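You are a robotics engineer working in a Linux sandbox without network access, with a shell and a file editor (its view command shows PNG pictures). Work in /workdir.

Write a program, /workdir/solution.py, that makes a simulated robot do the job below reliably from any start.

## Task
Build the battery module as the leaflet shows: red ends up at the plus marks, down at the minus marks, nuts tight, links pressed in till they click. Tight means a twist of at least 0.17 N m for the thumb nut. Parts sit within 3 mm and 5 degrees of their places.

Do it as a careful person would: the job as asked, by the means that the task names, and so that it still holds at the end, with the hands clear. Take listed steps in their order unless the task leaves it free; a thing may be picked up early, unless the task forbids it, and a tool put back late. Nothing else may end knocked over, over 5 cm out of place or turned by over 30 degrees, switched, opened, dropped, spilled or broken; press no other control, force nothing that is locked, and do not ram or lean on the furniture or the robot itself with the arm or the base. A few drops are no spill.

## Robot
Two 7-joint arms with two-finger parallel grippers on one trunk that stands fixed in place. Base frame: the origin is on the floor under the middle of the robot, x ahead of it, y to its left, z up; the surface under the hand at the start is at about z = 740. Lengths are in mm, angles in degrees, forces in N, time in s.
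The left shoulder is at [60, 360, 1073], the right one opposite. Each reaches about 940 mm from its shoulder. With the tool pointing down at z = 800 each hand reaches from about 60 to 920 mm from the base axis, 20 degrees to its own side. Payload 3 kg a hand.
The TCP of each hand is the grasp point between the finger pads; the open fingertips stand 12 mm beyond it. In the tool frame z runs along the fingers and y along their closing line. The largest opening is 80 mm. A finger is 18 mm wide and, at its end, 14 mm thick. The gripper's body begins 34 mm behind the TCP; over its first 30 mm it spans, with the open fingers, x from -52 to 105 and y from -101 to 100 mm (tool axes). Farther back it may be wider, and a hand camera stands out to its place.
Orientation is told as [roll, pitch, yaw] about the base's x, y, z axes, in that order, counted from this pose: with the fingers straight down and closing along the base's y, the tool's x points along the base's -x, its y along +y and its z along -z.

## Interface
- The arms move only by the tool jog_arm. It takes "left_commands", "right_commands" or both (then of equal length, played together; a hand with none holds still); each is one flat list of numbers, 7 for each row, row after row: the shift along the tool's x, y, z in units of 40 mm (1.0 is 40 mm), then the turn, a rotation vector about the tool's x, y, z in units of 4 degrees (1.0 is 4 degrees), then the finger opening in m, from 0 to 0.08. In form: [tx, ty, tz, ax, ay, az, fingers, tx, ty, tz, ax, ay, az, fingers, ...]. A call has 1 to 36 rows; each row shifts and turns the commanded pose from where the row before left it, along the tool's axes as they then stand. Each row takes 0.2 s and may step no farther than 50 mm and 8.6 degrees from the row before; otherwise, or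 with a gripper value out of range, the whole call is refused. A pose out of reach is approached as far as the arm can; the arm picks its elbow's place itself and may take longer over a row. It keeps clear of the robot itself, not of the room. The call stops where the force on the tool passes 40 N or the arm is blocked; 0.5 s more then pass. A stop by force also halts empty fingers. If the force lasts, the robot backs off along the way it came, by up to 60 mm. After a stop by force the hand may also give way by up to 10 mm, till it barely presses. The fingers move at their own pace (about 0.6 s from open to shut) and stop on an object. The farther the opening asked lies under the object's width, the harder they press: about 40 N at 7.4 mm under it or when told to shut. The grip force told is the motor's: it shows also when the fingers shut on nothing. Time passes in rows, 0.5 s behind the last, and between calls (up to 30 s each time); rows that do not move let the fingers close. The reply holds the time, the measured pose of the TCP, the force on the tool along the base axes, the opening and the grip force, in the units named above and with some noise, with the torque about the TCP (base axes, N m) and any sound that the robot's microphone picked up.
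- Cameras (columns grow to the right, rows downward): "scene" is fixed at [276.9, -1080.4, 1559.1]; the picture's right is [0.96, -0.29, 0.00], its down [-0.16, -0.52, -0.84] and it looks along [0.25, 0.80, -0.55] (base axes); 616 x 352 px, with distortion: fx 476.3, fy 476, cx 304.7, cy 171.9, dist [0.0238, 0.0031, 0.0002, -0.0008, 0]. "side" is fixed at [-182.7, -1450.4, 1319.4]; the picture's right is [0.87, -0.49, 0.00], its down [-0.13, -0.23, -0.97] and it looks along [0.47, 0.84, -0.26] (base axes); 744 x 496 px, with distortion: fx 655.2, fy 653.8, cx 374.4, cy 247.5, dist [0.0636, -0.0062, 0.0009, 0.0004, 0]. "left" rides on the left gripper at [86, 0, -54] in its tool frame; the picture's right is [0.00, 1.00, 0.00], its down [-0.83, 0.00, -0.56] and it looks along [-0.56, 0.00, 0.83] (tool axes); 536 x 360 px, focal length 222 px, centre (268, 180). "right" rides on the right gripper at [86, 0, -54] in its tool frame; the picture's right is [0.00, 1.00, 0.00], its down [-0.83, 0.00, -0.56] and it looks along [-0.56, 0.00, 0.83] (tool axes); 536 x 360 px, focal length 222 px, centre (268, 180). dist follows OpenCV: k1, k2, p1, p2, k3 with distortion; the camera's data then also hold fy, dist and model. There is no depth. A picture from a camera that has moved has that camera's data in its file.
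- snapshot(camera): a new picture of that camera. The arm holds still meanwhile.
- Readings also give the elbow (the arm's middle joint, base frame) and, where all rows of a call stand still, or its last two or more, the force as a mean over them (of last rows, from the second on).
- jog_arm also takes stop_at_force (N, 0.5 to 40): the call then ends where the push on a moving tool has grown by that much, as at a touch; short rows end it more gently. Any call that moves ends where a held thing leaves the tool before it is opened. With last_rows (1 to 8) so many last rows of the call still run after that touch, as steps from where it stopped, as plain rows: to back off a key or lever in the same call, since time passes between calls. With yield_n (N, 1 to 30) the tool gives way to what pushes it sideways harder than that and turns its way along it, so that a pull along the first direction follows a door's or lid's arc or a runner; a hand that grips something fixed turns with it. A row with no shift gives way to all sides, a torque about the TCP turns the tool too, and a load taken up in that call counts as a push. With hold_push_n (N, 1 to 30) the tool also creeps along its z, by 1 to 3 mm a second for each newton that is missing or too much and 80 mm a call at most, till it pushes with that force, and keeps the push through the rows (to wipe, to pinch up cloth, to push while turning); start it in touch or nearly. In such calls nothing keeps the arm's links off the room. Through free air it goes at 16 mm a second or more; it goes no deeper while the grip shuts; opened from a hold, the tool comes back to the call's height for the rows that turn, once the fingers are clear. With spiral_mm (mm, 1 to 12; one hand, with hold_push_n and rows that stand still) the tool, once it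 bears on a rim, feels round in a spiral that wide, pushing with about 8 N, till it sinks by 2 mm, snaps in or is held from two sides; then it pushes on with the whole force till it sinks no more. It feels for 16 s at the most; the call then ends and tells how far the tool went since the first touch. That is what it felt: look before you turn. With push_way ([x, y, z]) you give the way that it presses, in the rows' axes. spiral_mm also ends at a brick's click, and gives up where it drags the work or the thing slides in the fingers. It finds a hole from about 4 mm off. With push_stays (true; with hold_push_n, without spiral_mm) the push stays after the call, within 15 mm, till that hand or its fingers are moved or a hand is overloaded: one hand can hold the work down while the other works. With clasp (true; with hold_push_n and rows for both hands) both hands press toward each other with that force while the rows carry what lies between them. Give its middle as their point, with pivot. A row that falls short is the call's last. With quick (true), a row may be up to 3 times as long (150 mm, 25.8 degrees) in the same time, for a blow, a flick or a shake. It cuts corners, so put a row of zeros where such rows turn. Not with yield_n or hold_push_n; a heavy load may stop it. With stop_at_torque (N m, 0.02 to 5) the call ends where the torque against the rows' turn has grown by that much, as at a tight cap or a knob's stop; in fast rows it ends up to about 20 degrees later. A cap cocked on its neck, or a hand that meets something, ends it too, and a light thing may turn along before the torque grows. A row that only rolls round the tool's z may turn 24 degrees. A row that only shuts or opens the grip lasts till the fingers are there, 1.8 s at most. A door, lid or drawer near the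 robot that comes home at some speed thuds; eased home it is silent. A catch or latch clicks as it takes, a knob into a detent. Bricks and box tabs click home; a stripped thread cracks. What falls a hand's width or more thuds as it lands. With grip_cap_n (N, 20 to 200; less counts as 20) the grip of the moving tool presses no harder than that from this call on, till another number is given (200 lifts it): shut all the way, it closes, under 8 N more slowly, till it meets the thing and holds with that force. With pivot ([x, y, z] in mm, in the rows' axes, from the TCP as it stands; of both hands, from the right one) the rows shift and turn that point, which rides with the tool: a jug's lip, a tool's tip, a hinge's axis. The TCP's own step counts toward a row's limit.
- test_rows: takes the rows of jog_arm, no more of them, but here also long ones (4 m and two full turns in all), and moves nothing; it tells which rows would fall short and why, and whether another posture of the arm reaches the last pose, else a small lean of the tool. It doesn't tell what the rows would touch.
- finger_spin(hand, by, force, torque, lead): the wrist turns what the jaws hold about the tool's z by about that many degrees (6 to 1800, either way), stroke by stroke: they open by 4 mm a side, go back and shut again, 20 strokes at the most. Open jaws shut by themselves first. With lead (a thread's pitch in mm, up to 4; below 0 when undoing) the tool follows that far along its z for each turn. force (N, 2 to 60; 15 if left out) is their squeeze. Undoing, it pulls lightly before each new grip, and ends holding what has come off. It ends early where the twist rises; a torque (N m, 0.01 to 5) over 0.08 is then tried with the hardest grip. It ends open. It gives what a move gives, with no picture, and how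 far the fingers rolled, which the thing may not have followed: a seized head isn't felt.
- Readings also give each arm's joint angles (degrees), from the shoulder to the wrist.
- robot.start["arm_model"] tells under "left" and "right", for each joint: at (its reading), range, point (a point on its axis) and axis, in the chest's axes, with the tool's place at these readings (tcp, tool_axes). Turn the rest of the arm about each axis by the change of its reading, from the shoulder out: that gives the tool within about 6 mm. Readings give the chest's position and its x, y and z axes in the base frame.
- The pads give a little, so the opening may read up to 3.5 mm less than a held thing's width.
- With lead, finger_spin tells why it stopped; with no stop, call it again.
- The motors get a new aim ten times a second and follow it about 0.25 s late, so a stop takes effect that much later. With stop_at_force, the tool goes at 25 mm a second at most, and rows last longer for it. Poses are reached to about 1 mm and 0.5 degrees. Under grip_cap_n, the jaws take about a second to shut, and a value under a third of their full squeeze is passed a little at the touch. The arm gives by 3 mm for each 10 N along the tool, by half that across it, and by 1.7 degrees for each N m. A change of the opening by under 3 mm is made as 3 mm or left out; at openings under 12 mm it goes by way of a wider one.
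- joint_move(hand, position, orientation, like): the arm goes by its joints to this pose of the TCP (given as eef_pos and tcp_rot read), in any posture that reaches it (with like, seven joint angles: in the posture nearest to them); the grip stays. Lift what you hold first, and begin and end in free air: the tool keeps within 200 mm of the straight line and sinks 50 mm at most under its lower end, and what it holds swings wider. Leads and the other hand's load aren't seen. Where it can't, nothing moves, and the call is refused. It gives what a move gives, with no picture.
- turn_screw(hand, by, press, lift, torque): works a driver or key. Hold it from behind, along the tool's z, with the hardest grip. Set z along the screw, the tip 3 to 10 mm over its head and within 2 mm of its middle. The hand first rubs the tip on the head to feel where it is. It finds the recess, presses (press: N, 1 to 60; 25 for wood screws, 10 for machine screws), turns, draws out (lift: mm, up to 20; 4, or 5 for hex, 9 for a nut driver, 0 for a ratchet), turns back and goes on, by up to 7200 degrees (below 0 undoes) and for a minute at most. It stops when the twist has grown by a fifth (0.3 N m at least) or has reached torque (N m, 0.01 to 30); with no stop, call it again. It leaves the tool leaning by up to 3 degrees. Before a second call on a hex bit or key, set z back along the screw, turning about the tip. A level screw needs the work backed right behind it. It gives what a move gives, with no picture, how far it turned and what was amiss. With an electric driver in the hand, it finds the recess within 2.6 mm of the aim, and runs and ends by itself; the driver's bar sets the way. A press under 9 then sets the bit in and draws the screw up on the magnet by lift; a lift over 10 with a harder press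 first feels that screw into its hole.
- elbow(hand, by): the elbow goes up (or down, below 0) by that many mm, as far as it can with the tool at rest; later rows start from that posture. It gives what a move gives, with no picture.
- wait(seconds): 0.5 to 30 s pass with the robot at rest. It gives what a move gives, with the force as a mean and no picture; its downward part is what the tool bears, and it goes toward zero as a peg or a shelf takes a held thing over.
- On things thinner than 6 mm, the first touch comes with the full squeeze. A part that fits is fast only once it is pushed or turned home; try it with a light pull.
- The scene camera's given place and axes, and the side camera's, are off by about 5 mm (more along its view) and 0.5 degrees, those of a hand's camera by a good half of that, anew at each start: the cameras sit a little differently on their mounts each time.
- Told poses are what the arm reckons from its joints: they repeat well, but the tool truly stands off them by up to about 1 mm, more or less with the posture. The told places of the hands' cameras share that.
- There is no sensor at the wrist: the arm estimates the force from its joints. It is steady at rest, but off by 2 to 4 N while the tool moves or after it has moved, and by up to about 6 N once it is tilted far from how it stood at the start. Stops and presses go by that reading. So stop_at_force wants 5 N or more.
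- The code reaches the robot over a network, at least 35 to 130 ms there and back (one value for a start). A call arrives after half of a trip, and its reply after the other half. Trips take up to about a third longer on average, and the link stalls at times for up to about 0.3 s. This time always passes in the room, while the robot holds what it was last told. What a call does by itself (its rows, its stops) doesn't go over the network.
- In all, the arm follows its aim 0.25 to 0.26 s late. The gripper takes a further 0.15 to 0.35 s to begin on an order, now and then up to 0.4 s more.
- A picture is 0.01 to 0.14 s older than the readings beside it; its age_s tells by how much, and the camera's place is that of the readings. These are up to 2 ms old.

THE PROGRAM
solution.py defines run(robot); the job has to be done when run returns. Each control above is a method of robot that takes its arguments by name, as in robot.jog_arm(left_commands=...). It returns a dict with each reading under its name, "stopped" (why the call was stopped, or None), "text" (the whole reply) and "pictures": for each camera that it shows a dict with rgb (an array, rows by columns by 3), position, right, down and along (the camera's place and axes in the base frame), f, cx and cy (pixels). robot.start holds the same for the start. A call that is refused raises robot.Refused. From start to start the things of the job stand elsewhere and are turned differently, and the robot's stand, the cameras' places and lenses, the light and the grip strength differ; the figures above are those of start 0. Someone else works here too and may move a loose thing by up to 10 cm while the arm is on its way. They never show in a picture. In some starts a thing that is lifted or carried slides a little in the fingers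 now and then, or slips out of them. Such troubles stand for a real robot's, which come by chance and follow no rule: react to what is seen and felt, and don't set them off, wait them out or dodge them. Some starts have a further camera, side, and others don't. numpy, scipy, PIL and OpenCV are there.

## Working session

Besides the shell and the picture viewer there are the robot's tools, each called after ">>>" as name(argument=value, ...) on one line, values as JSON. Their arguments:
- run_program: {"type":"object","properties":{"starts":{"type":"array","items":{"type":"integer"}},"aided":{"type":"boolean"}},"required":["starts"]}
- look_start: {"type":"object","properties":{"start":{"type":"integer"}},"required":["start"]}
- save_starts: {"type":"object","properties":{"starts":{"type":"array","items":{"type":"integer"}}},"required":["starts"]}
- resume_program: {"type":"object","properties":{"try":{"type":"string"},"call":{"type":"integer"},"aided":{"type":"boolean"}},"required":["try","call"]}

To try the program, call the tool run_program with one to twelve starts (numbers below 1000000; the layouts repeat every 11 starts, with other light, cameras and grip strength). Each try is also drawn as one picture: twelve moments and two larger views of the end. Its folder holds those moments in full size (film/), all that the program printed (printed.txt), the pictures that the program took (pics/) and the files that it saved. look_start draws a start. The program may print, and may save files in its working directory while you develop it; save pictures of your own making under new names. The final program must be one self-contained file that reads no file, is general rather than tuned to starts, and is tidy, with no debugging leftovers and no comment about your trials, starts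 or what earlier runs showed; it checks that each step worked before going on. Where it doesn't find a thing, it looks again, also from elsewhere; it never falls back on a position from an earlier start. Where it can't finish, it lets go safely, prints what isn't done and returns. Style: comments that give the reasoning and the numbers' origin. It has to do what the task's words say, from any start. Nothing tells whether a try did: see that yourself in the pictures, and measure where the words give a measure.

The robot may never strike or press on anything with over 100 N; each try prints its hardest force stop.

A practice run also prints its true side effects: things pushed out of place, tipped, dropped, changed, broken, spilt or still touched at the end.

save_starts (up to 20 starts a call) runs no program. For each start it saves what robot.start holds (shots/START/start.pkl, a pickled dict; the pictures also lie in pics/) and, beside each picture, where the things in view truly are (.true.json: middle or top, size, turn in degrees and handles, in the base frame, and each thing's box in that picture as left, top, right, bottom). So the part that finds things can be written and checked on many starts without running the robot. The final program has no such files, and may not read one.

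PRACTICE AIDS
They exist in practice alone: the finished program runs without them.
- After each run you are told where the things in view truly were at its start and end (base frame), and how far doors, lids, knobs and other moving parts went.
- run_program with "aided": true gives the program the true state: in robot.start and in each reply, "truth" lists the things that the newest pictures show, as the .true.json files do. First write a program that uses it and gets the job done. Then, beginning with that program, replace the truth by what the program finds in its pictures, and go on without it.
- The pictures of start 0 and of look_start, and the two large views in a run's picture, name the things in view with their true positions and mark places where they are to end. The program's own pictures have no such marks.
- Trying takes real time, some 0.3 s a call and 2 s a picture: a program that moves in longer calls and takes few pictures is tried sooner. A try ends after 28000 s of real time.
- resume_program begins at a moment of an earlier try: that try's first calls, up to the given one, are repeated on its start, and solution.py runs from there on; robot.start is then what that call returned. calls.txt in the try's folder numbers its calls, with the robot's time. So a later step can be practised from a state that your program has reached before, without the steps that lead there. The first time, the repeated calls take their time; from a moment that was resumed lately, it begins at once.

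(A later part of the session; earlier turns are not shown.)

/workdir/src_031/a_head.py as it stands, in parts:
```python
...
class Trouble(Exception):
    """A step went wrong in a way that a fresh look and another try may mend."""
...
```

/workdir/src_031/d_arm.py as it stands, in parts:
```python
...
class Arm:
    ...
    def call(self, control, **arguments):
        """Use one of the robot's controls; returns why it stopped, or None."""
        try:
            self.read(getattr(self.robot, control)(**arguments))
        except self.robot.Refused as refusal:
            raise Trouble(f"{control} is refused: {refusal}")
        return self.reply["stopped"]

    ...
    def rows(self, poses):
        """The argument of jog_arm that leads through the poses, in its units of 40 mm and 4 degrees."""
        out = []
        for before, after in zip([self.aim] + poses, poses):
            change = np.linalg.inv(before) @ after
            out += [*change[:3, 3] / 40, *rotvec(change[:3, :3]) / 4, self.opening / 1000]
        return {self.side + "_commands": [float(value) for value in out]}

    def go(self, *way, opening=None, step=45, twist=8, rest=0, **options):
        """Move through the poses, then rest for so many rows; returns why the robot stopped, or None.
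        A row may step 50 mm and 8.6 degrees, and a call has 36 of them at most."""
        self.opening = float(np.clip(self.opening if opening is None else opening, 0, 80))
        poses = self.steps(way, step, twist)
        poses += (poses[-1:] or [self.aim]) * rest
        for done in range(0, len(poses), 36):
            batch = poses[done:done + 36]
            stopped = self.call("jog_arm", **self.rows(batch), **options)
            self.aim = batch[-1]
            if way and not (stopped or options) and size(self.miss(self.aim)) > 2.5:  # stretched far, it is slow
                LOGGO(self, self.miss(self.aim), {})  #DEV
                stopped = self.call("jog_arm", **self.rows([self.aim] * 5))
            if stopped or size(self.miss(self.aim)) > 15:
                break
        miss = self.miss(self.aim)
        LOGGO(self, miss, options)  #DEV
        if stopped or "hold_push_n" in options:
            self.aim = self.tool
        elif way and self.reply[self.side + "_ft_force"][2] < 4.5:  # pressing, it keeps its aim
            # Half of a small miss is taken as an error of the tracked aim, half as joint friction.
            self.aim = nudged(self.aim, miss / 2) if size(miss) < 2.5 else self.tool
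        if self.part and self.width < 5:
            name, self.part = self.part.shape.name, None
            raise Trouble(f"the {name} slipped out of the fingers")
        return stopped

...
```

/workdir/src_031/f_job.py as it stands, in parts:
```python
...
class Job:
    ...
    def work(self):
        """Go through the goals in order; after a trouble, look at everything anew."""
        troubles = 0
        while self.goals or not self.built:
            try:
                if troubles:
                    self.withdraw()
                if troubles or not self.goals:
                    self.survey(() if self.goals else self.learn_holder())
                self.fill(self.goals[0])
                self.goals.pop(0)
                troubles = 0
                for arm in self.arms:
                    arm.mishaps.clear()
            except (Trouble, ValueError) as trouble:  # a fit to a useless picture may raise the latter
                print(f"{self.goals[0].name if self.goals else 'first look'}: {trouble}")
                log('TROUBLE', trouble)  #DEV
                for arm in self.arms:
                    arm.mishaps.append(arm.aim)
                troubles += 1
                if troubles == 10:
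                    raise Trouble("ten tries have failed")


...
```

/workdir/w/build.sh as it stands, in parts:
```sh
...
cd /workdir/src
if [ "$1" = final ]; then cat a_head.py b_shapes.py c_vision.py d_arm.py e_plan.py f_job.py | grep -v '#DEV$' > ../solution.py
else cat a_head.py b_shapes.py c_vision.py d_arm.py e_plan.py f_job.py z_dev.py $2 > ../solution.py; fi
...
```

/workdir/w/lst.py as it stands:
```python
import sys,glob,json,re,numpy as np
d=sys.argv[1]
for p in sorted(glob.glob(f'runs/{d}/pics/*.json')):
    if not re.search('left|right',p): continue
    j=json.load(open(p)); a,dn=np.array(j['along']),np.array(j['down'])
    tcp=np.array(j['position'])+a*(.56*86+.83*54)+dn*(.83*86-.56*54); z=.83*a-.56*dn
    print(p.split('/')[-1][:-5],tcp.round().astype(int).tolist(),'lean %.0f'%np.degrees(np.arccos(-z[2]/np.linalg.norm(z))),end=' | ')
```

View /workdir/w/o.png

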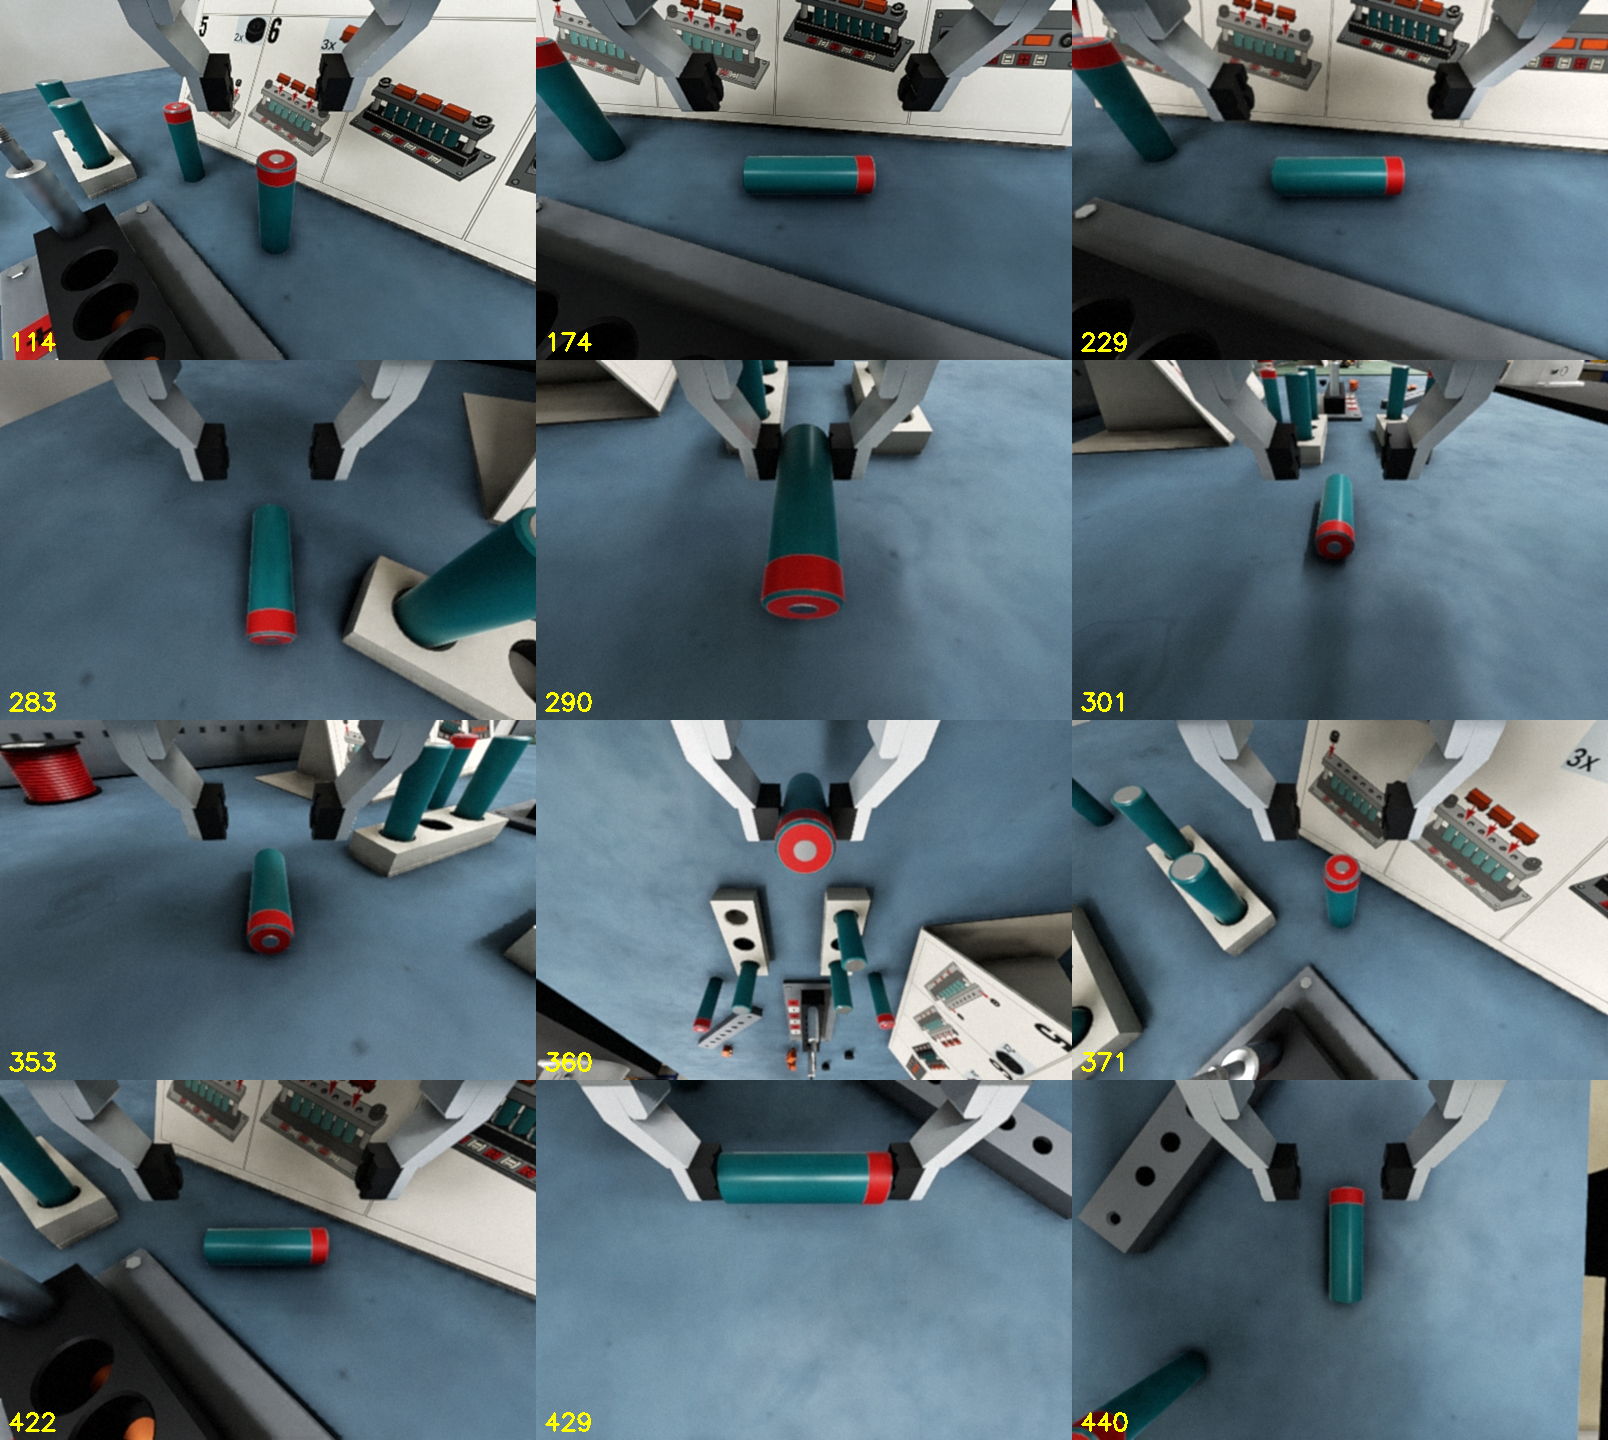

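```bash
cd /workdir; export OMP_NUM_THREADS=1; python - <<'E'
import sys; sys.path.insert(0,'w'); from sub import sub
sub('d_arm.py','''        if self.part and self.width < 5:
''','''        if self.part and "left the tool" in (stopped or ""):  # from a wide grip the fingers take a while to shut
            self.call("jog_arm", **self.rows([self.aim] * 5))
        if self.part and self.width < 5:
''')
sub('f_job.py','''                if troubles == 10:
                    raise Trouble("ten tries have failed")''','''                if troubles == 15:  # a part that falls over takes up to three more lifts, and each may slip
                    raise Trouble("fifteen tries have failed")''')
E
w/build.sh dev; python w/lst.py 032_start1001 | tr '|' '\n' | tail -32 | tr '\n' '|'
```

```text
1888 ../solution.py
 268_left [721, -165, 849] lean 21 | 276_left [719, -163, 860] lean 20 | 287_right [534, -27, 801] lean 1 | 295_right [720, -100, 875] lean 1 | 303_right [721, -100, 872] lean 0 | 309_right [710, -379, 801] lean 0 | 316_right [719, -197, 877] lean 0 | 348_right [720, -198, 888] lean 0 | 353_right [575, -384, 801] lean 0 | 361_right [720, -2, 879] lean 0 | 388_right [720, -2, 887] lean 0 | 396_right [601, -133, 799] lean 0 | 413_right [590, -113, 801] lean 30 | 429_right [590, -139, 806] lean 0 | 447_right [721, -48, 889] lean 0 | 452_right [718, -287, 802] lean 30 | 468_right [590, -180, 806] lean 0 | 482_right [520, -350, 999] lean 22 | 486_right [760, -330, 980] lean 10 | 490_right [660, -90, 980] lean 9 | 494_right [500, -150, 999] lean 9 | 501_left [521, 351, 1000] lean 22 | 505_left [760, 330, 980] lean 10 | 509_left [660, 90, 980] lean 10 | 513_left [501, 150, 1000] lean 10 | 522_right [591, -178, 807] lean 3 | 539_right [720, -100, 889] lean 3 | 546_right [665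, -278, 799] lean 0 | 563_right [624, -289, 802] lean 33 | 579_right [630, -299, 806] lean 0 | 596_right [721, -151, 889] lean 0 | 
```

>>> run_program(starts=[1001,10019,5009,21001,22003,23005,24007,25009,26011,27013], aided=true)

```text
start 1001: the program ran to its end; ended at 1071 s after 480 calls; force stops 0; side effects: none; picture: runs/033_start1001/film.png
truly, at the start (base frame, mm): lithium cell middle [820.0, 248.0, 775.0], turned 160.0 degrees; lithium cell middle [818.0, 129.0, 775.0], turned 54.0 degrees; lithium cell middle [640.0, 93.0, 780.0], turned -90.0 degrees; lithium cell middle [750.0, 177.0, 780.0], turned -90.0 degrees; lithium cell middle [789.0, 35.0, 775.0], turned -61.0 degrees; lithium cell middle [750.0, 93.0, 780.0], turned -90.0 degrees; top frame middle [534.0, -29.0, 747.0], turned 40.0 degrees; thumb nut middle [575.0, -384.0, 748.0], turned -82.0 degrees; thumb nut middle [813.0, -242.0, 748.0], turned -20.0 degrees; cell link middle [652.0, -283.0, 748.0], turned -161.0 degrees; cell link middle [723.0, -274.0, 748.0], turned -18.0 degrees; cell link middle [821.0, -191.0, 748.0], turned 180.0 degrees
truly, at the end (base frame, mm): lithium cell middle [720.0, -139.0, 789.0], turned 160.0 degrees; lithium cell middle [720.0, -87.0, 789.0], turned -7.0 degrees; lithium cell middle [720.0, -113.0, 789.0], turned 0.0 degrees; lithium cell middle [720.0, -164.0, 789.0], turned 179.0 degrees; lithium cell middle [720.0, -34.0, 789.0], turned -31.0 degrees; lithium cell middle [720.0, -61.0, 789.0], turned -120.0 degrees; top frame middle [720.0, -100.0, 823.0], turned 90.0 degrees; thumb nut middle [720.0, -2.0, 839.0], turned -115.0 degrees; thumb nut middle [720.0, -198.0, 839.0], turned 10.0 degrees; cell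 link middle [720.0, -152.0, 836.0], turned -90.0 degrees; cell link middle [720.0, -100.0, 836.0], turned 90.0 degrees; cell link middle [720.0, -48.0, 836.0], turned 90.0 degrees
The battery module is built.

start 10019: the program ran to its end; ended at 1257 s after 577 calls; force stops 0; side effects: none; picture: runs/033_start10019/film.png
truly, at the start (base frame, mm): lithium cell middle [753.0, -6.0, 775.0], turned -2.0 degrees; lithium cell middle [584.0, 77.0, 775.0], turned 101.0 degrees; lithium cell middle [590.0, 193.0, 780.0], turned -90.0 degrees; lithium cell middle [700.0, 277.0, 780.0], turned -90.0 degrees; lithium cell middle [414.0, 210.0, 775.0], turned -47.0 degrees; lithium cell middle [700.0, 193.0, 780.0], turned -90.0 degrees; top frame middle [486.0, -19.0, 747.0], turned 104.0 degrees; thumb nut middle [447.0, -174.0, 748.0], turned -41.0 degrees; thumb nut middle [757.0, -336.0, 748.0], turned -152.0 degrees; cell link middle [595.0, -256.0, 748.0], turned 54.0 degrees; cell link middle [632.0, -174.0, 748.0], turned -153.0 degrees; cell link middle [754.0, -146.0, 748.0], turned 156.0 degrees; leaflet middle [922.0, -82.0, 873.0], turned -98.0 degrees
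truly, at the end (base frame, mm): lithium cell middle [670.0, 65.0, 789.0], turned 58.0 degrees; lithium cell middle [670.0, 13.0, 789.0], turned 28.0 degrees; lithium cell middle [670.0, -13.0, 789.0], turned -90.0 degrees; lithium cell middle [670.0, -65.0, 789.0], turned -90.0 degrees; lithium cell middle [670.0, -39.0, 789.0], turned -40.0 degrees; lithium cell middle [670.0, 39.0, 789.0], turned -105.0 degrees; top frame middle [670.0, 0.0, 823.0], turned 90.0 degrees; thumb nut middle [670.0, 98.0, 839.0], turned -86.0 degrees; thumb nut middle [670.0, -98.0, 839.0], turned -128.0 degrees; cell link middle [670.0, 0.0, 836.0], turned -90.0 degrees; cell link middle [670.0, 52.0, 836.0], turned -90.0 degrees; cell link middle [670.0, -52.0, 836.0], turned -90.0 degrees
top frame: the top frame slipped out of the fingers
right thumb nut: the thumb nut slipped out of the fingers
The battery module is built.

start 5009: the program ran to its end; ended at 1066 s after 500 calls; force stops 0; side effects: none; picture: runs/033_start5009/film.png
truly, at the start (base frame, mm): lithium cell middle [761.0, 28.0, 775.0], turned 56.0 degrees; lithium cell middle [524.0, 124.0, 775.0], turned 104.0 degrees; lithium cell middle [590.0, 193.0, 780.0], turned -90.0 degrees; lithium cell middle [700.0, 277.0, 780.0], turned -90.0 degrees; lithium cell middle [761.0, 137.0, 775.0], turned -43.0 degrees; lithium cell middle [700.0, 193.0, 780.0], turned -90.0 degrees; top frame middle [500.0, -53.0, 747.0], turned -128.0 degrees; thumb nut middle [715.0, -323.0, 748.0], turned -179.0 degrees; thumb nut middle [767.0, -218.0, 748.0], turned 53.0 degrees; cell link middle [470.0, -191.0, 748.0], turned -103.0 degrees; cell link middle [624.0, -209.0, 751.0], turned -110.0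 degrees; cell link middle [712.0, -163.0, 748.0], turned 97.0 degrees
truly, at the end (base frame, mm): 
cell 4: the cell slipped out of the fingers
link 3-4: the link slipped out of the fingers
The battery module is built.

start 21001: the program ran to its end; ended at 1059 s after 492 calls; force stops 0; side effects: none; picture: runs/033_start21001/film.png
truly, at the start (base frame, mm): lithium cell middle [579.0, 183.0, 775.0], turned -20.0 degrees; lithium cell middle [647.0, 139.0, 775.0], turned -34.0 degrees; lithium cell middle [640.0, 243.0, 780.0], turned -90.0 degrees; lithium cell middle [750.0, 327.0, 780.0], turned -90.0 degrees; lithium cell middle [695.0, 213.0, 775.0], turned -22.0 degrees; lithium cell middle [750.0, 243.0, 780.0], turned -90.0 degrees; top frame middle [476.0, 91.0, 747.0], turned -168.0 degrees; thumb nut middle [752.0, -302.0, 748.0], turned 124.0 degrees; thumb nut middle [720.0, -195.0, 748.0], turned -142.0 degrees; cell link middle [628.0, 12.0, 748.0], turned -98.0 degrees; cell link middle [649.0, -118.0, 748.0], turned 46.0 degrees; cell link middle [729.0, -127.0, 748.0], turned 108.0 degrees
truly, at the end (base frame, mm): 
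The battery module is built.

start 22003: the program ran to its end; ended at 1142 s after 529 calls; force stops 0; side effects: none; picture: runs/033_start22003/film.png
truly, at the start (base frame, mm): lithium cell middle [667.0, 102.0, 775.0], turned 161.0 degrees; lithium cell middle [777.0, 340.0, 775.0], turned 9.0 degrees; lithium cell middle [690.0, 193.0, 780.0], turned -90.0 degrees; lithium cell middle [800.0, 277.0, 780.0], turned -90.0 degrees; lithium cell middle [901.0, 383.0, 775.0], turned 152.0 degrees; lithium cell middle [800.0, 193.0, 780.0], turned -90.0 degrees; top frame middle [557.0, 83.0, 747.0], turned 77.0 degrees; thumb nut middle [574.0, -153.0, 748.0], turned 107.0 degrees; thumb nut middle [757.0, -268.0, 748.0], turned 12.0 degrees; cell link middle [673.0, -133.0, 748.0], turned 39.0 degrees; cell link middle [669.0, -57.0, 748.0], turned -179.0 degrees; cell link middle [754.0, -160.0, 748.0], turned -153.0 degrees
truly, at the end (base frame, mm): 
cell 1: the cell slipped out of the fingers
The battery module is built.

start 23005: the program ran to its end; ended at 992 s after 417 calls; force stops 0; side effects: none; picture: runs/033_start23005/film.png
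truly, at the start (base frame, mm): lithium cell middle [761.0, 28.0, 775.0], turned 56.0 degrees; lithium cell middle [524.0, 124.0, 775.0], turned 104.0 degrees; lithium cell middle [590.0, 193.0, 780.0], turned -90.0 degrees; lithium cell middle [700.0, 277.0, 780.0], turned -90.0 degrees; lithium cell middle [761.0, 137.0, 775.0], turned -43.0 degrees; lithium cell middle [700.0, 193.0, 780.0], turned -90.0 degrees; top frame middle [500.0, -53.0, 747.0], turned -128.0 degrees; thumb nut middle [715.0, -323.0, 748.0], turned -179.0 degrees; thumb nut middle [767.0, -218.0, 748.0], turned 53.0 degrees; cell link middle [471.0, -191.0, 748.0], turned -103.0 degrees; cell link middle [625.0, -209.0, 751.0], turned -110.0 degrees; cell link middle [712.0, -162.0, 748.0], turned 97.0 degrees
truly, at the end (base frame, mm): 
The battery module is built.

start 24007: the program ran to its end; ended at 1046 s after 493 calls; force stops 0; side effects: none; picture: runs/033_start24007/film.png
truly, at the start (base frame, mm): lithium cell middle [638.0, 202.0, 775.0], turned -38.0 degrees; lithium cell middle [760.0, 213.0, 775.0], turned 88.0 degrees; lithium cell middle [690.0, 243.0, 780.0], turned -90.0 degrees; lithium cell middle [800.0, 327.0, 780.0], turned -90.0 degrees; lithium cell middle [857.0, 149.0, 775.0], turned 112.0 degrees; lithium cell middle [800.0, 243.0, 780.0], turned -90.0 degrees; top frame middle [607.0, 11.0, 747.0], turned -47.0 degrees; thumb nut middle [731.0, -284.0, 748.0], turned 115.0 degrees; thumb nut middle [855.0, -208.0, 748.0], turned 53.0 degrees; cell link middle [572.0, -147.0, 748.0], turned 159.0 degrees; cell link middle [767.0, -117.0, 748.0], turned -167.0 degrees; cell link middle [859.0, -1.0, 748.0], turned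 73.0 degrees
truly, at the end (base frame, mm): 
The battery module is built.

start 25009: the program ran to its end; ended at 1098 s after 479 calls; force stops 0; side effects: none; picture: runs/033_start25009/film.png
truly, at the start (base frame, mm): lithium cell middle [496.0, -121.0, 775.0], turned -82.0 degrees; lithium cell middle [801.0, 97.0, 775.0], turned 43.0 degrees; lithium cell middle [590.0, 93.0, 780.0], turned -90.0 degrees; lithium cell middle [700.0, 177.0, 780.0], turned -90.0 degrees; lithium cell middle [553.0, 41.0, 775.0], turned -167.0 degrees; lithium cell middle [700.0, 93.0, 780.0], turned -90.0 degrees; top frame middle [756.0, -192.0, 747.0], turned 94.0 degrees; thumb nut middle [447.0, -261.0, 748.0], turned 93.0 degrees; thumb nut middle [589.0, -376.0, 748.0], turned -87.0 degrees; cell link middle [469.0, -196.0, 748.0], turned 159.0 degrees; cell link middle [667.0, -321.0, 748.0], turned 166.0 degrees; cell link middle [609.0, -255.0, 748.0], turned -62.0 degrees
truly, at the end (base frame, mm): lithium cell middle [670.0, -139.0, 789.0], turned 37.0 degrees; lithium cell middle [670.0, -35.0, 789.0], turned 88.0 degrees; lithium cell middle [670.0, -113.0, 789.0], turned 0.0 degrees; lithium cell middle [670.0, -165.0, 789.0], turned 149.0 degrees; lithium cell middle [670.0, -87.0, 789.0], turned 163.0 degrees; lithium cell middle [670.0, -61.0, 789.0], turned 165.0 degrees; top frame middle [670.0, -100.0, 823.0], turned 90.0 degrees; thumb nut middle [670.0, -2.0, 839.0], turned 73.0 degrees; thumb nut middle [670.0, -198.0, 839.0], turned -116.0 degrees; cell link middle [670.0, -100.0, 836.0], turned -90.0 degrees; cell link middle [670.0, -152.0, 836.0], turned -90.0 degrees; cell link middle [670.0, -48.0, 836.0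], turned 90.0 degrees
The battery module is built.

start 26011: the program ran to its end; ended at 1046 s after 470 calls; force stops 0; side effects: none; picture: runs/033_start26011/film.png
truly, at the start (base frame, mm): lithium cell middle [769.0, 44.0, 775.0], turned -156.0 degrees; lithium cell middle [488.0, 55.0, 775.0], turned -154.0 degrees; lithium cell middle [590.0, 93.0, 780.0], turned -90.0 degrees; lithium cell middle [700.0, 177.0, 780.0], turned -90.0 degrees; lithium cell middle [750.0, -65.0, 775.0], turned 117.0 degrees; lithium cell middle [700.0, 93.0, 780.0], turned -90.0 degrees; top frame middle [463.0, -93.0, 747.0], turned -83.0 degrees; thumb nut middle [599.0, -379.0, 748.0], turned 17.0 degrees; thumb nut middle [781.0, -369.0, 748.0], turned 98.0 degrees; cell link middle [482.0, -313.0, 748.0], turned -176.0 degrees; cell link middle [580.0, -218.0, 748.0], turned 25.0 degrees; cell link middle [759.0, -119.0, 748.0], turned -153.0 degrees; leaflet middle [937.0, -84.0, 873.0], turned -82.0 degrees
truly, at the end (base frame, mm): 
The battery module is built.

start 27013: the program ran to its end; ended at 1258 s after 601 calls; force stops 0; side effects: none; picture: runs/033_start27013/film.png
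truly, at the start (base frame, mm): lithium cell middle [865.0, 114.0, 775.0], turned -84.0 degrees; lithium cell middle [603.0, 282.0, 775.0], turned -114.0 degrees; lithium cell middle [690.0, 193.0, 780.0], turned -90.0 degrees; lithium cell middle [800.0, 277.0, 780.0], turned -90.0 degrees; lithium cell middle [949.0, 277.0, 775.0], turned 59.0 degrees; lithium cell middle [800.0, 193.0, 780.0], turned -90.0 degrees; top frame middle [599.0, 80.0, 747.0], turned 110.0 degrees; thumb nut middle [758.0, -338.0, 748.0], turned 41.0 degrees; thumb nut middle [633.0, -324.0, 748.0], turned -77.0 degrees; cell link middle [649.0, -92.0, 748.0], turned 74.0 degrees; cell link middle [705.0, -185.0, 748.0], turned -100.0 degrees; cell link middle [869.0, -163.0, 748.0], turned -49.0 degrees
truly, at the end (base frame, mm): lithium cell middle [770.0, 65.0, 789.0], turned -24.0 degrees; lithium cell middle [770.0, 13.0, 789.0], turned -35.0 degrees; lithium cell middle [770.0, -13.0, 789.0], turned -90.0 degrees; lithium cell middle [770.0, -65.0, 789.0], turned -70.0 degrees; lithium cell middle [770.0, -38.0, 789.0], turned 59.0 degrees; lithium cell middle [770.0, 39.0, 789.0], turned 166.0 degrees; top frame middle [770.0, 0.0, 823.0], turned 90.0 degrees; thumb nut middle [770.0, 98.0, 839.0], turned -20.0 degrees; thumb nut middle [770.0, -98.0, 839.0], turned -19.0 degrees; cell link middle [770.0, -52.0, 836.0], turned -90.0 degrees; cell link middle [770.0, 0.0, 836.0], turned -90.0 degrees; cell link middle [770.0, 52.0, 836.0], turned -90.0 degrees
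right thumb nut: the thumb nut slipped out of the fingers
link 3-4: the link slipped out of the fingers
The battery module is built.
```

```bash
cd /workdir; cat > w/seq.py <<'E'
import sys
t0=0; out=[]
for l in open(f'runs/{sys.argv[1]}/calls.txt'):
    p=l.split()
    if not p[0].isdigit(): continue
    n,t,name=int(p[0]),float(p[1]),p[3]
    if n>=int(sys.argv[2]): out.append('%d:%s%.1f'%(n,{'jog_arm':'','snapshot':'S','elbow':'E','joint_move':'J','finger_spin':'SPIN'}[name],t-t0)+('\n' if name=='snapshot' else ''))
    t0=t
print(' '.join(out))
E
python w/seq.py 032_start1001 60; echo; python w/seq.py 032_start10019 60; grep -h "force on\|passes\|40 N" runs/0[23]*/log.txt | cut -c1-260 | head
```

```text
 287.0 up [ 669.8 -163.5  889.8] [8.6, 70.9, 57.4, 59.9, -47.7, 62.3, -35.0] [359.0, 243.8, 1133.9] left joints allow a turn about the tool's z of: [170.0, -160.0] | stops so far: 1, the hardest at 40 N
 288.7     TEXT elbow left hand out of reach, approached as far as the arm can: row 1 | stops so far: 1, the hardest at 40 N
 288.7 elbow 1.7 [ 669.8 -163.8  890. ] [27.5, 57.0, 18.4, 62.2, -5.1, 53.7, -50.5] [321.1, 195.1, 1178.8] left hand out of reach, approached as far as the arm can: row 1 | stops so far: 1, the hardest at 40 N
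 289.9 rest [ 669.8 -163.8  890.1] [27.6, 57.0, 18.4, 62.1, -5.3, 53.7, -50.4] [321.1, 195.1, 1178.8] left joints allow a turn about the tool's z of: [170.0, -180.0] | stops so far: 1, the hardest at 40 N
 290.8     TEXT elbow left hand out of reach, approached as far as the arm can: row 1 | stops so far: 1, the hardest at 40 N
 290.8 elbow 0.9 [ 669.8 -163.8  890.1] [27.6, 57.0, 18.4, 62.1, -5.3, 53.7, -50.4] [321.1, 195.1, 1178.8] left hand out of reach, approached as far as the arm can: row 1 | stops so far: 1, the hardest at 40 N
 292.1 0 [615.7 -44.8 923. ] [19.1, 31.7, 17.4, 99.9, 0.3, 43.2, -38.7] [272.0, 260.0, 1300.1] left joints allow a turn about the tool's z of: [200.0, -170.0] | stops so far: 1, the hardest at 40 N
 293.3 3 [562.   73.3 954.7] [13.6, 12.1, 15.0, 123.2, 6.5, 41.0, -30.5] [194.9, 304.9, 1364.9] left joints allow a turn about the tool's z of: [220.0, -150.0] | stops so far: 1, the hardest at 40 N
 294.5 6 [507.7 191.8 986.9] [8.8, -6.1, 10.4, 139.6, 9.1, 44.8, -23.0] [103.9, 338.0, 1396.0] left joints allow a turn about the tool's z of: [180.0, -140.0] | stops so far: 1, the hardest at 40 N
 295.9 9 [ 453.9  311.1 1019.1] [1.4, -22.6, 4.8, 150.5, 5.7, 51.8, -15.8] [14.1, 353.9, 1396.0] left joints allow a turn about the tool's z of: [240.0, -180.0] | stops so far: 1, the hardest at 40 NTraceback (most recent call last):
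  File "/workdir/w/seq.py", line 7, in <module>
    if n>=int(sys.argv[2]): out.append('%d:%s%.1f'%(n,{'jog_arm':'','snapshot':'S','elbow':'E','joint_move':'J','finger_spin':'SPIN'}[name],t-t0)+('\n' if name=='snapshot' else ''))
                                                      ~~~~~~~~~~~~~~~~~~~~~~~~~~~~~~~~~~~~~~~~~~~~~~~~~~~~~~~~~~~~~~~~~~~~~~~~~~~~~~~^^^^^^
KeyError: 'test_rows'
Traceback (most recent call last):
  File "/workdir/w/seq.py", line 7, in <module>
    if n>=int(sys.argv[2]): out.append('%d:%s%.1f'%(n,{'jog_arm':'','snapshot':'S','elbow':'E','joint_move':'J','finger_spin':'SPIN'}[name],t-t0)+('\n' if name=='snapshot' else ''))
                                                      ~~~~~~~~~~~~~~~~~~~~~~~~~~~~~~~~~~~~~~~~~~~~~~~~~~~~~~~~~~~~~~~~~~~~~~~~~~~~~~~^^^^^^
KeyError: 'test_rows'
```

```bash
cd /workdir; sed -i "s/'finger_spin':'SPIN'}/'finger_spin':'SPIN','test_rows':'T'}/" w/seq.py; python w/seq.py 032_start1001 60; echo; python w/seq.py 032_start10019 60
```

```text
60:S0.1
 61:E0.9 62:0.9 63:2.8 64:S0.1
 65:E0.9 66:0.9 67:4.6 68:S0.2
 69:E24.9 70:5.5 71:J1.0 72:T0.1 73:T0.4 74:E1.0 75:0.9 76:6.2 77:S0.1
 78:1.1 79:1.6 80:1.4 81:1.4 82:E0.9 83:5.9 84:1.9 85:1.6 86:1.6 87:1.0 88:1.0 89:T0.2 90:E0.9 91:0.8 92:4.0 93:S0.2
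 94:1.0 95:1.6 96:1.3 97:1.4 98:E0.9 99:4.1 100:S0.1
 101:1.9 102:1.7 103:1.5 104:1.0 105:1.0 106:T0.3 107:E0.9 108:0.9 109:5.2 110:S0.1
 111:1.1 112:1.6 113:1.4 114:1.4 115:E0.9 116:4.1 117:S0.1
 118:1.1 119:1.0 120:1.0 121:1.4 122:18.2 123:2.0 124:1.0 125:1.6 126:0.8 127:1.0 128:S0.1
 129:E1.5 130:5.6 131:J1.1 132:T0.1 133:E0.9 134:0.9 135:5.2 136:S0.1
 137:1.1 138:1.6 139:1.6 140:1.5 141:E0.9 142:6.0 143:S0.1
 144:1.3 145:1.1 146:1.0 147:1.5 148:8.7 149:1.6 150:1.0 151:1.0 152:S0.1
 153:T0.4 154:E1.1 155:1.6 156:3.6 157:S0.1
 158:1.8 159:1.6 160:1.4 161:1.4 162:E1.4 163:6.9 164:S0.1
 165:1.2 166:1.0 167:1.0 168:2.2 169:1.8 170:1.0 171:1.1 172:S0.0
 173:T0.8 174:E0.9 175:0.9 176:2.6 177:S0.1
 178:1.0 179:1.6 180:1.6 181:1.4 182:E0.9 183:5.3 184:S0.0
 185:1.2 186:1.0 187:1.0 188:2.2 189:1.9 190:0.9 191:1.1 192:S0.0
 193:E1.2 194:5.7 195:1.6 196:J1.3 197:T0.1 198:E0.9 199:0.9 200:5.7 201:S0.1
 202:1.0 203:1.6 204:1.6 205:1.4 206:E1.2 207:5.5 208:S0.2
 209:1.0 210:1.2 211:1.0 212:2.2 213:2.2 214:1.0 215:1.6 216:1.0 217:S0.1
 218:E2.0 219:4.7 220:J0.9 221:T0.1 222:E0.9 223:0.9 224:4.4 225:S0.1
 226:1.3 227:1.6 228:1.6 229:1.5 230:E0.9 231:6.4 232:S0.1
 233:1.1 234:1.1 235:1.0 236:2.2 237:2.0 238:1.0 239:1.0 240:S0.1
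 241:E1.8 242:6.9 243:1.6 244:J0.8 245:T0.1 246:E0.9 247:0.9 248:4.6 249:1.6 250:S0.1
 251:1.4 252:1.6 253:1.6 254:1.4 255:E0.9 256:4.7 257:S0.2
 258:1.1 259:1.0 260:1.1 261:3.2 262:2.0 263:1.0 264:1.0 265:S0.1
 266:T0.7 267:E1.1 268:0.9 269:5.0 270:S0.1
 271:1.1 272:1.6 273:1.4 274:1.4 275:E0.9 276:4.1 277:S0.1
 278:1.1 279:1.0 280:1.0 281:2.0 282:SPIN52.0 283:0.8 284:SPIN52.7 285:0.8 286:SPIN52.3 287:0.9 288:4.8 289:1.5 290:3.1 291:1.2 292:2.0 293:1.4 294:4.0 295:1.9 296:1.5 297:1.4 298:5.4 299:1.4 300:1.8 301:1.4 302:1.0 303:1.2 304:1.0 305:S0.1
 306:T0.3 307:E0.9 308:0.9 309:3.7 310:S0.1
 311:1.0 312:1.6 313:1.4 314:1.2 315:E0.9 316:7.9 317:0.8 318:S0.1
 319:1.1 320:1.1 321:1.0 322:1.9 323:SPIN52.2 324:0.8 325:SPIN52.9 326:0.8 327:SPIN59.6 328:0.9 329:0.9 330:1.5 331:3.7 332:1.2 333:1.5 334:1.4 335:1.1 336:1.2 337:0.8 338:1.4 339:4.1 340:1.4 341:0.8 342:S0.1
 343:T0.4 344:T0.2 345:T0.2 346:T0.2 347:E1.0 348:0.8 349:4.1 350:S0.0
 351:1.1 352:1.6 353:1.6 354:1.6 355:E0.9 356:2.9 357:1.9 358:1.6 359:1.6 360:1.0 361:1.0 362:T0.1 363:E1.2 364:0.8 365:4.4 366:S0.1
 367:1.2 368:1.6 369:1.4 370:1.9 371:E1.7 372:4.3 373:1.8 374:2.0 375:1.4 376:1.0 377:1.0 378:T0.3 379:E1.6 380:1.0 381:3.4 382:S0.1
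 383:1.1 384:1.6 385:1.6 386:1.6 387:E0.9 388:4.1 389:1.0 390:1.0 391:1.0 392:1.7 393:1.4 394:1.4 395:1.5 396:1.6 397:1.0 398:1.0 399:S0.1
 400:T0.3 401:E1.1 402:1.7 403:3.6 404:S0.1
 405:1.8 406:1.6 407:1.6 408:2.0 409:E1.0 410:4.5 411:1.9 412:1.6 413:1.6 414:1.0 415:1.0 416:T0.4 417:E1.3 418:0.8 419:3.5 420:S0.1
 421:1.0 422:1.6 423:1.5 424:1.1 425:E1.4 426:4.1 427:E0.9 428:4.9 429:J1.0 430:E0.9 431:0.9 432:2.0 433:S0.1
 434:E0.9 435:0.9 436:2.6 437:S0.0
 438:E1.0 439:1.0 440:2.8 441:S0.1
 442:E1.0 443:1.0 444:2.0 445:S0.1
 446:E0.9 447:3.3 448:J0.9 449:E0.9 450:0.9 451:2.0 452:S0.1
 453:E0.9 454:0.9 455:2.6 456:S0.1
 457:E0.9 458:1.0 459:2.8 460:S0.2
 461:E0.9 462:0.9 463:2.0 464:S0.1
 465:E4.7 466:3.3 467:J0.9 468:T0.1 469:E1.1 470:0.9 471:3.8 472:S0.0
 473:1.0 474:1.7 475:1.4 476:1.4 477:E0.9 478:5.1 479:1.0 480:1.0 481:1.0 482:1.4 483:1.4 484:1.4 485:1.4 486:1.6 487:1.1 488:1.0 489:S0.1
 490:T0.4 491:T0.2 492:T0.2 493:E0.9 494:1.1 495:4.2 496:S0.1
 497:1.0 498:1.6 499:1.4 500:1.4 501:E0.9 502:1.7 503:1.9 504:1.9 505:1.6 506:1.1 507:1.0 508:T0.1 509:E1.1 510:0.9 511:4.8 512:S0.1
 513:1.3 514:1.6 515:1.4 516:1.9 517:E1.3 518:4.4 519:1.9 520:1.9 521:1.4 522:1.0 523:1.0 524:T0.4 525:E0.9 526:0.8 527:3.4 528:S0.1
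 529:1.0 530:1.6 531:1.6 532:1.4 533:E0.9 534:5.1 535:1.0 536:1.0 537:1.0 538:1.9 539:1.4 540:1.4 541:1.4 542:1.8 543:1.0 544:1.0 545:S0.1
 546:E1.0 547:4.5 548:J1.0

60:S0.1
 61:E1.0 62:0.9 63:2.9 64:S0.1
 65:E1.0 66:1.0 67:4.7 68:S0.1
 69:E23.9 70:4.7 71:J1.0 72:T0.1 73:E1.0 74:0.9 75:5.3 76:S0.1
 77:1.1 78:1.6 79:1.5 80:1.5 81:E0.9 82:4.9 83:1.9 84:2.1 85:1.4 86:1.0 87:1.1 88:T0.2 89:E0.9 90:1.0 91:4.4 92:S0.2
 93:1.1 94:1.7 95:1.4 96:1.5 97:E0.9 98:4.1 99:S0.2
 100:1.2 101:1.0 102:1.1 103:2.2 104:1.9 105:1.0 106:1.2 107:S0.1
 108:E1.2 109:6.0 110:1.6 111:J1.2 112:T0.1 113:E0.9 114:0.9 115:4.3 116:S0.1
 117:1.1 118:1.6 119:1.5 120:1.7 121:E0.9 122:3.7 123:S0.1
 124:1.4 125:1.0 126:1.0 127:2.8 128:1.4 129:1.0 130:1.1 131:S0.1
 132:T0.4 133:E1.1 134:0.9 135:3.3 136:S0.1
 137:1.0 138:1.7 139:1.4 140:1.5 141:E0.9 142:6.0 143:S0.1
 144:1.3 145:1.0 146:1.1 147:2.3 148:2.0 149:1.1 150:1.0 151:S0.2
 152:T0.5 153:E1.2 154:1.0 155:2.7 156:S0.2
 157:1.0 158:1.7 159:1.5 160:1.4 161:E1.0 162:1.8 163:E1.0 164:4.7 165:J0.9 166:E0.9 167:1.7 168:2.2 169:S0.2
 170:E1.0 171:0.9 172:2.7 173:S0.2
 174:E1.0 175:1.6 176:2.9 177:S0.1
 178:E1.0 179:1.1 180:2.0 181:S0.2
 182:E1.0 183:3.3 184:J1.0 185:E0.9 186:0.9 187:2.1 188:S0.1
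 189:E1.0 190:0.9 191:2.6 192:S0.2
 193:E1.0 194:1.1 195:2.9 196:S0.1
 197:E1.0 198:1.0 199:2.1 200:S0.1
 201:E20.3 202:3.3 203:J1.0 204:T0.2 205:E0.9 206:1.0 207:3.6 208:S0.2
 209:1.0 210:1.7 211:1.4 212:1.5 213:E0.9 214:1.3 215:E1.0 216:3.7 217:J0.9 218:E0.9 219:0.9 220:2.0 221:S0.2
 222:E1.0 223:0.9 224:2.6 225:S0.2
 226:E1.0 227:1.0 228:2.9 229:S0.1
 230:E1.0 231:0.9 232:2.1 233:S0.1
 234:E1.0 235:3.3 236:J1.0 237:E1.0 238:0.9 239:2.0 240:S0.2
 241:E0.9 242:1.0 243:2.7 244:S0.2
 245:E1.0 246:0.9 247:2.9 248:S0.1
 249:E1.0 250:1.1 251:2.0 252:S0.2
 253:E27.4 254:3.3 255:J1.1 256:T0.1 257:E0.9 258:0.9 259:3.7 260:S0.1
 261:1.1 262:1.7 263:1.6 264:1.4 265:E1.0 266:5.7 267:S0.2
 268:1.1 269:1.1 270:1.0 271:2.5 272:1.7 273:1.0 274:1.1 275:S0.2
 276:T1.2 277:E1.7 278:0.9 279:4.0 280:S0.4
 281:1.4 282:1.6 283:1.5 284:1.4 285:E1.1 286:4.9 287:S0.2
 288:2.0 289:1.6 290:1.7 291:1.0 292:1.1 293:T0.5 294:E1.3 295:1.0 296:2.5 297:S0.2
 298:T1.3 299:E1.2 300:0.9 301:1.8 302:S0.1
 303:1.1 304:1.6 305:1.7 306:1.4 307:E1.0 308:2.3 309:S0.1
 310:2.0 311:1.7 312:1.6 313:1.1 314:1.0 315:T0.4 316:E1.0 317:0.9 318:5.7 319:S0.2
 320:1.2 321:1.6 322:1.5 323:1.4 324:E1.8 325:4.9 326:S0.1
 327:2.1 328:1.6 329:1.5 330:1.0 331:1.1 332:T0.2 333:E1.4 334:0.9 335:3.8 336:S0.1
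 337:1.4 338:1.7 339:1.6 340:1.4 341:E1.0 342:7.8 343:S0.1
 344:1.2 345:1.1 346:1.0 347:2.3 348:2.1 349:1.0 350:1.1 351:S0.1
 352:T0.5 353:E1.2 354:1.1 355:7.3 356:S0.1
 357:1.0 358:1.7 359:1.6 360:1.3 361:E0.9 362:8.0 363:1.4 364:1.7 365:S0.1
 366:1.3 367:1.0 368:1.1 369:1.5 370:18.5 371:2.0 372:1.1 373:1.6 374:0.9 375:1.0 376:S0.1
 377:T0.5 378:E0.9 379:1.0 380:3.2 381:S0.1
 382:1.4 383:1.7 384:1.4 385:2.0 386:E0.9 387:4.4 388:S0.2
 389:1.2 390:1.0 391:1.1 392:3.2 393:1.7 394:1.0 395:1.1 396:S0.1
 397:E1.4 398:5.2 399:J0.9 400:T0.1 401:E1.0 402:0.9 403:3.8 404:S0.1
 405:1.1 406:1.6 407:1.7 408:1.4 409:E0.9 410:5.0 411:S0.1
 412:1.2 413:1.1 414:1.0 415:2.0 416:SPIN51.9 417:0.9 418:SPIN52.6 419:0.9 420:SPIN59.1 421:0.9 422:1.7 423:1.4 424:1.3 425:1.4 426:0.8 427:1.5 428:1.3 429:1.3 430:0.9 431:1.4 432:2.6 433:1.6 434:0.9 435:S0.1
 436:T0.4 437:E1.0 438:1.7 439:5.4 440:S0.1
 441:1.1 442:1.6 443:1.8 444:1.8 445:E1.0 446:7.9 447:1.7 448:1.0 449:1.7 450:S0.1
 451:1.2 452:1.1 453:1.0 454:2.2 455:SPIN51.8 456:0.8 457:SPIN53.0 458:0.8 459:SPIN59.9 460:0.8 461:2.6 462:1.5 463:1.3 464:1.8 465:0.9 466:1.2 467:2.2 468:1.4 469:1.1 470:1.2 471:2.2 472:1.4 473:0.9 474:S0.1
 475:T0.5 476:E1.3 477:0.9 478:4.6 479:S0.1
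 480:1.2 481:1.6 482:1.5 483:1.6 484:E1.0 485:4.9 486:2.0 487:1.6 488:1.7 489:1.0 490:1.1 491:T0.2 492:E1.3 493:0.9 494:3.6 495:S0.2
 496:1.1 497:1.6 498:1.4 499:2.0 500:E1.7 501:3.7 502:1.9 503:1.9 504:1.7 505:1.0 506:1.0 507:T0.6 508:E1.8 509:0.9 510:3.5 511:S0.1
 512:1.1 513:1.6 514:1.4 515:1.2 516:E0.9 517:4.5 518:1.1 519:1.0 520:1.1 521:1.9 522:5.8 523:1.4 524:1.5 525:1.4 526:2.3 527:1.1 528:1.0 529:S0.1
 530:T0.3 531:E1.2 532:1.0 533:5.3 534:S0.1
 535:1.1 536:1.6 537:1.9 538:1.9 539:E0.9 540:6.8 541:1.9 542:2.0 543:1.5 544:1.1 545:1.0 546:T0.4 547:E1.0 548:1.0 549:3.2 550:S0.1
 551:1.1 552:1.6 553:1.5 554:1.5 555:E0.9 556:5.2 557:1.0 558:1.1 559:1.0 560:1.7 561:1.4 562:1.5 563:1.5 564:1.6 565:1.1 566:1.0 567:S0.2
 568:T0.3 569:E1.2 570:0.9 571:5.6 572:S0.2
 573:1.1 574:1.6 575:1.4 576:2.0 577:E0.9 578:6.1 579:2.0 580:1.8 581:2.2 582:1.1 583:1.0 584:T0.4 585:E0.9 586:1.1 587:3.4 588:S0.2
 589:1.0 590:1.7 591:1.6 592:1.5 593:E0.9 594:6.8 595:1.1 596:1.0 597:1.1 598:1.7 599:1.4 600:1.5 601:1.4 602:1.4 603:1.1 604:1.1 605:S0.1
 606:E1.0 607:4.8 608:1.6 609:J1.2
```

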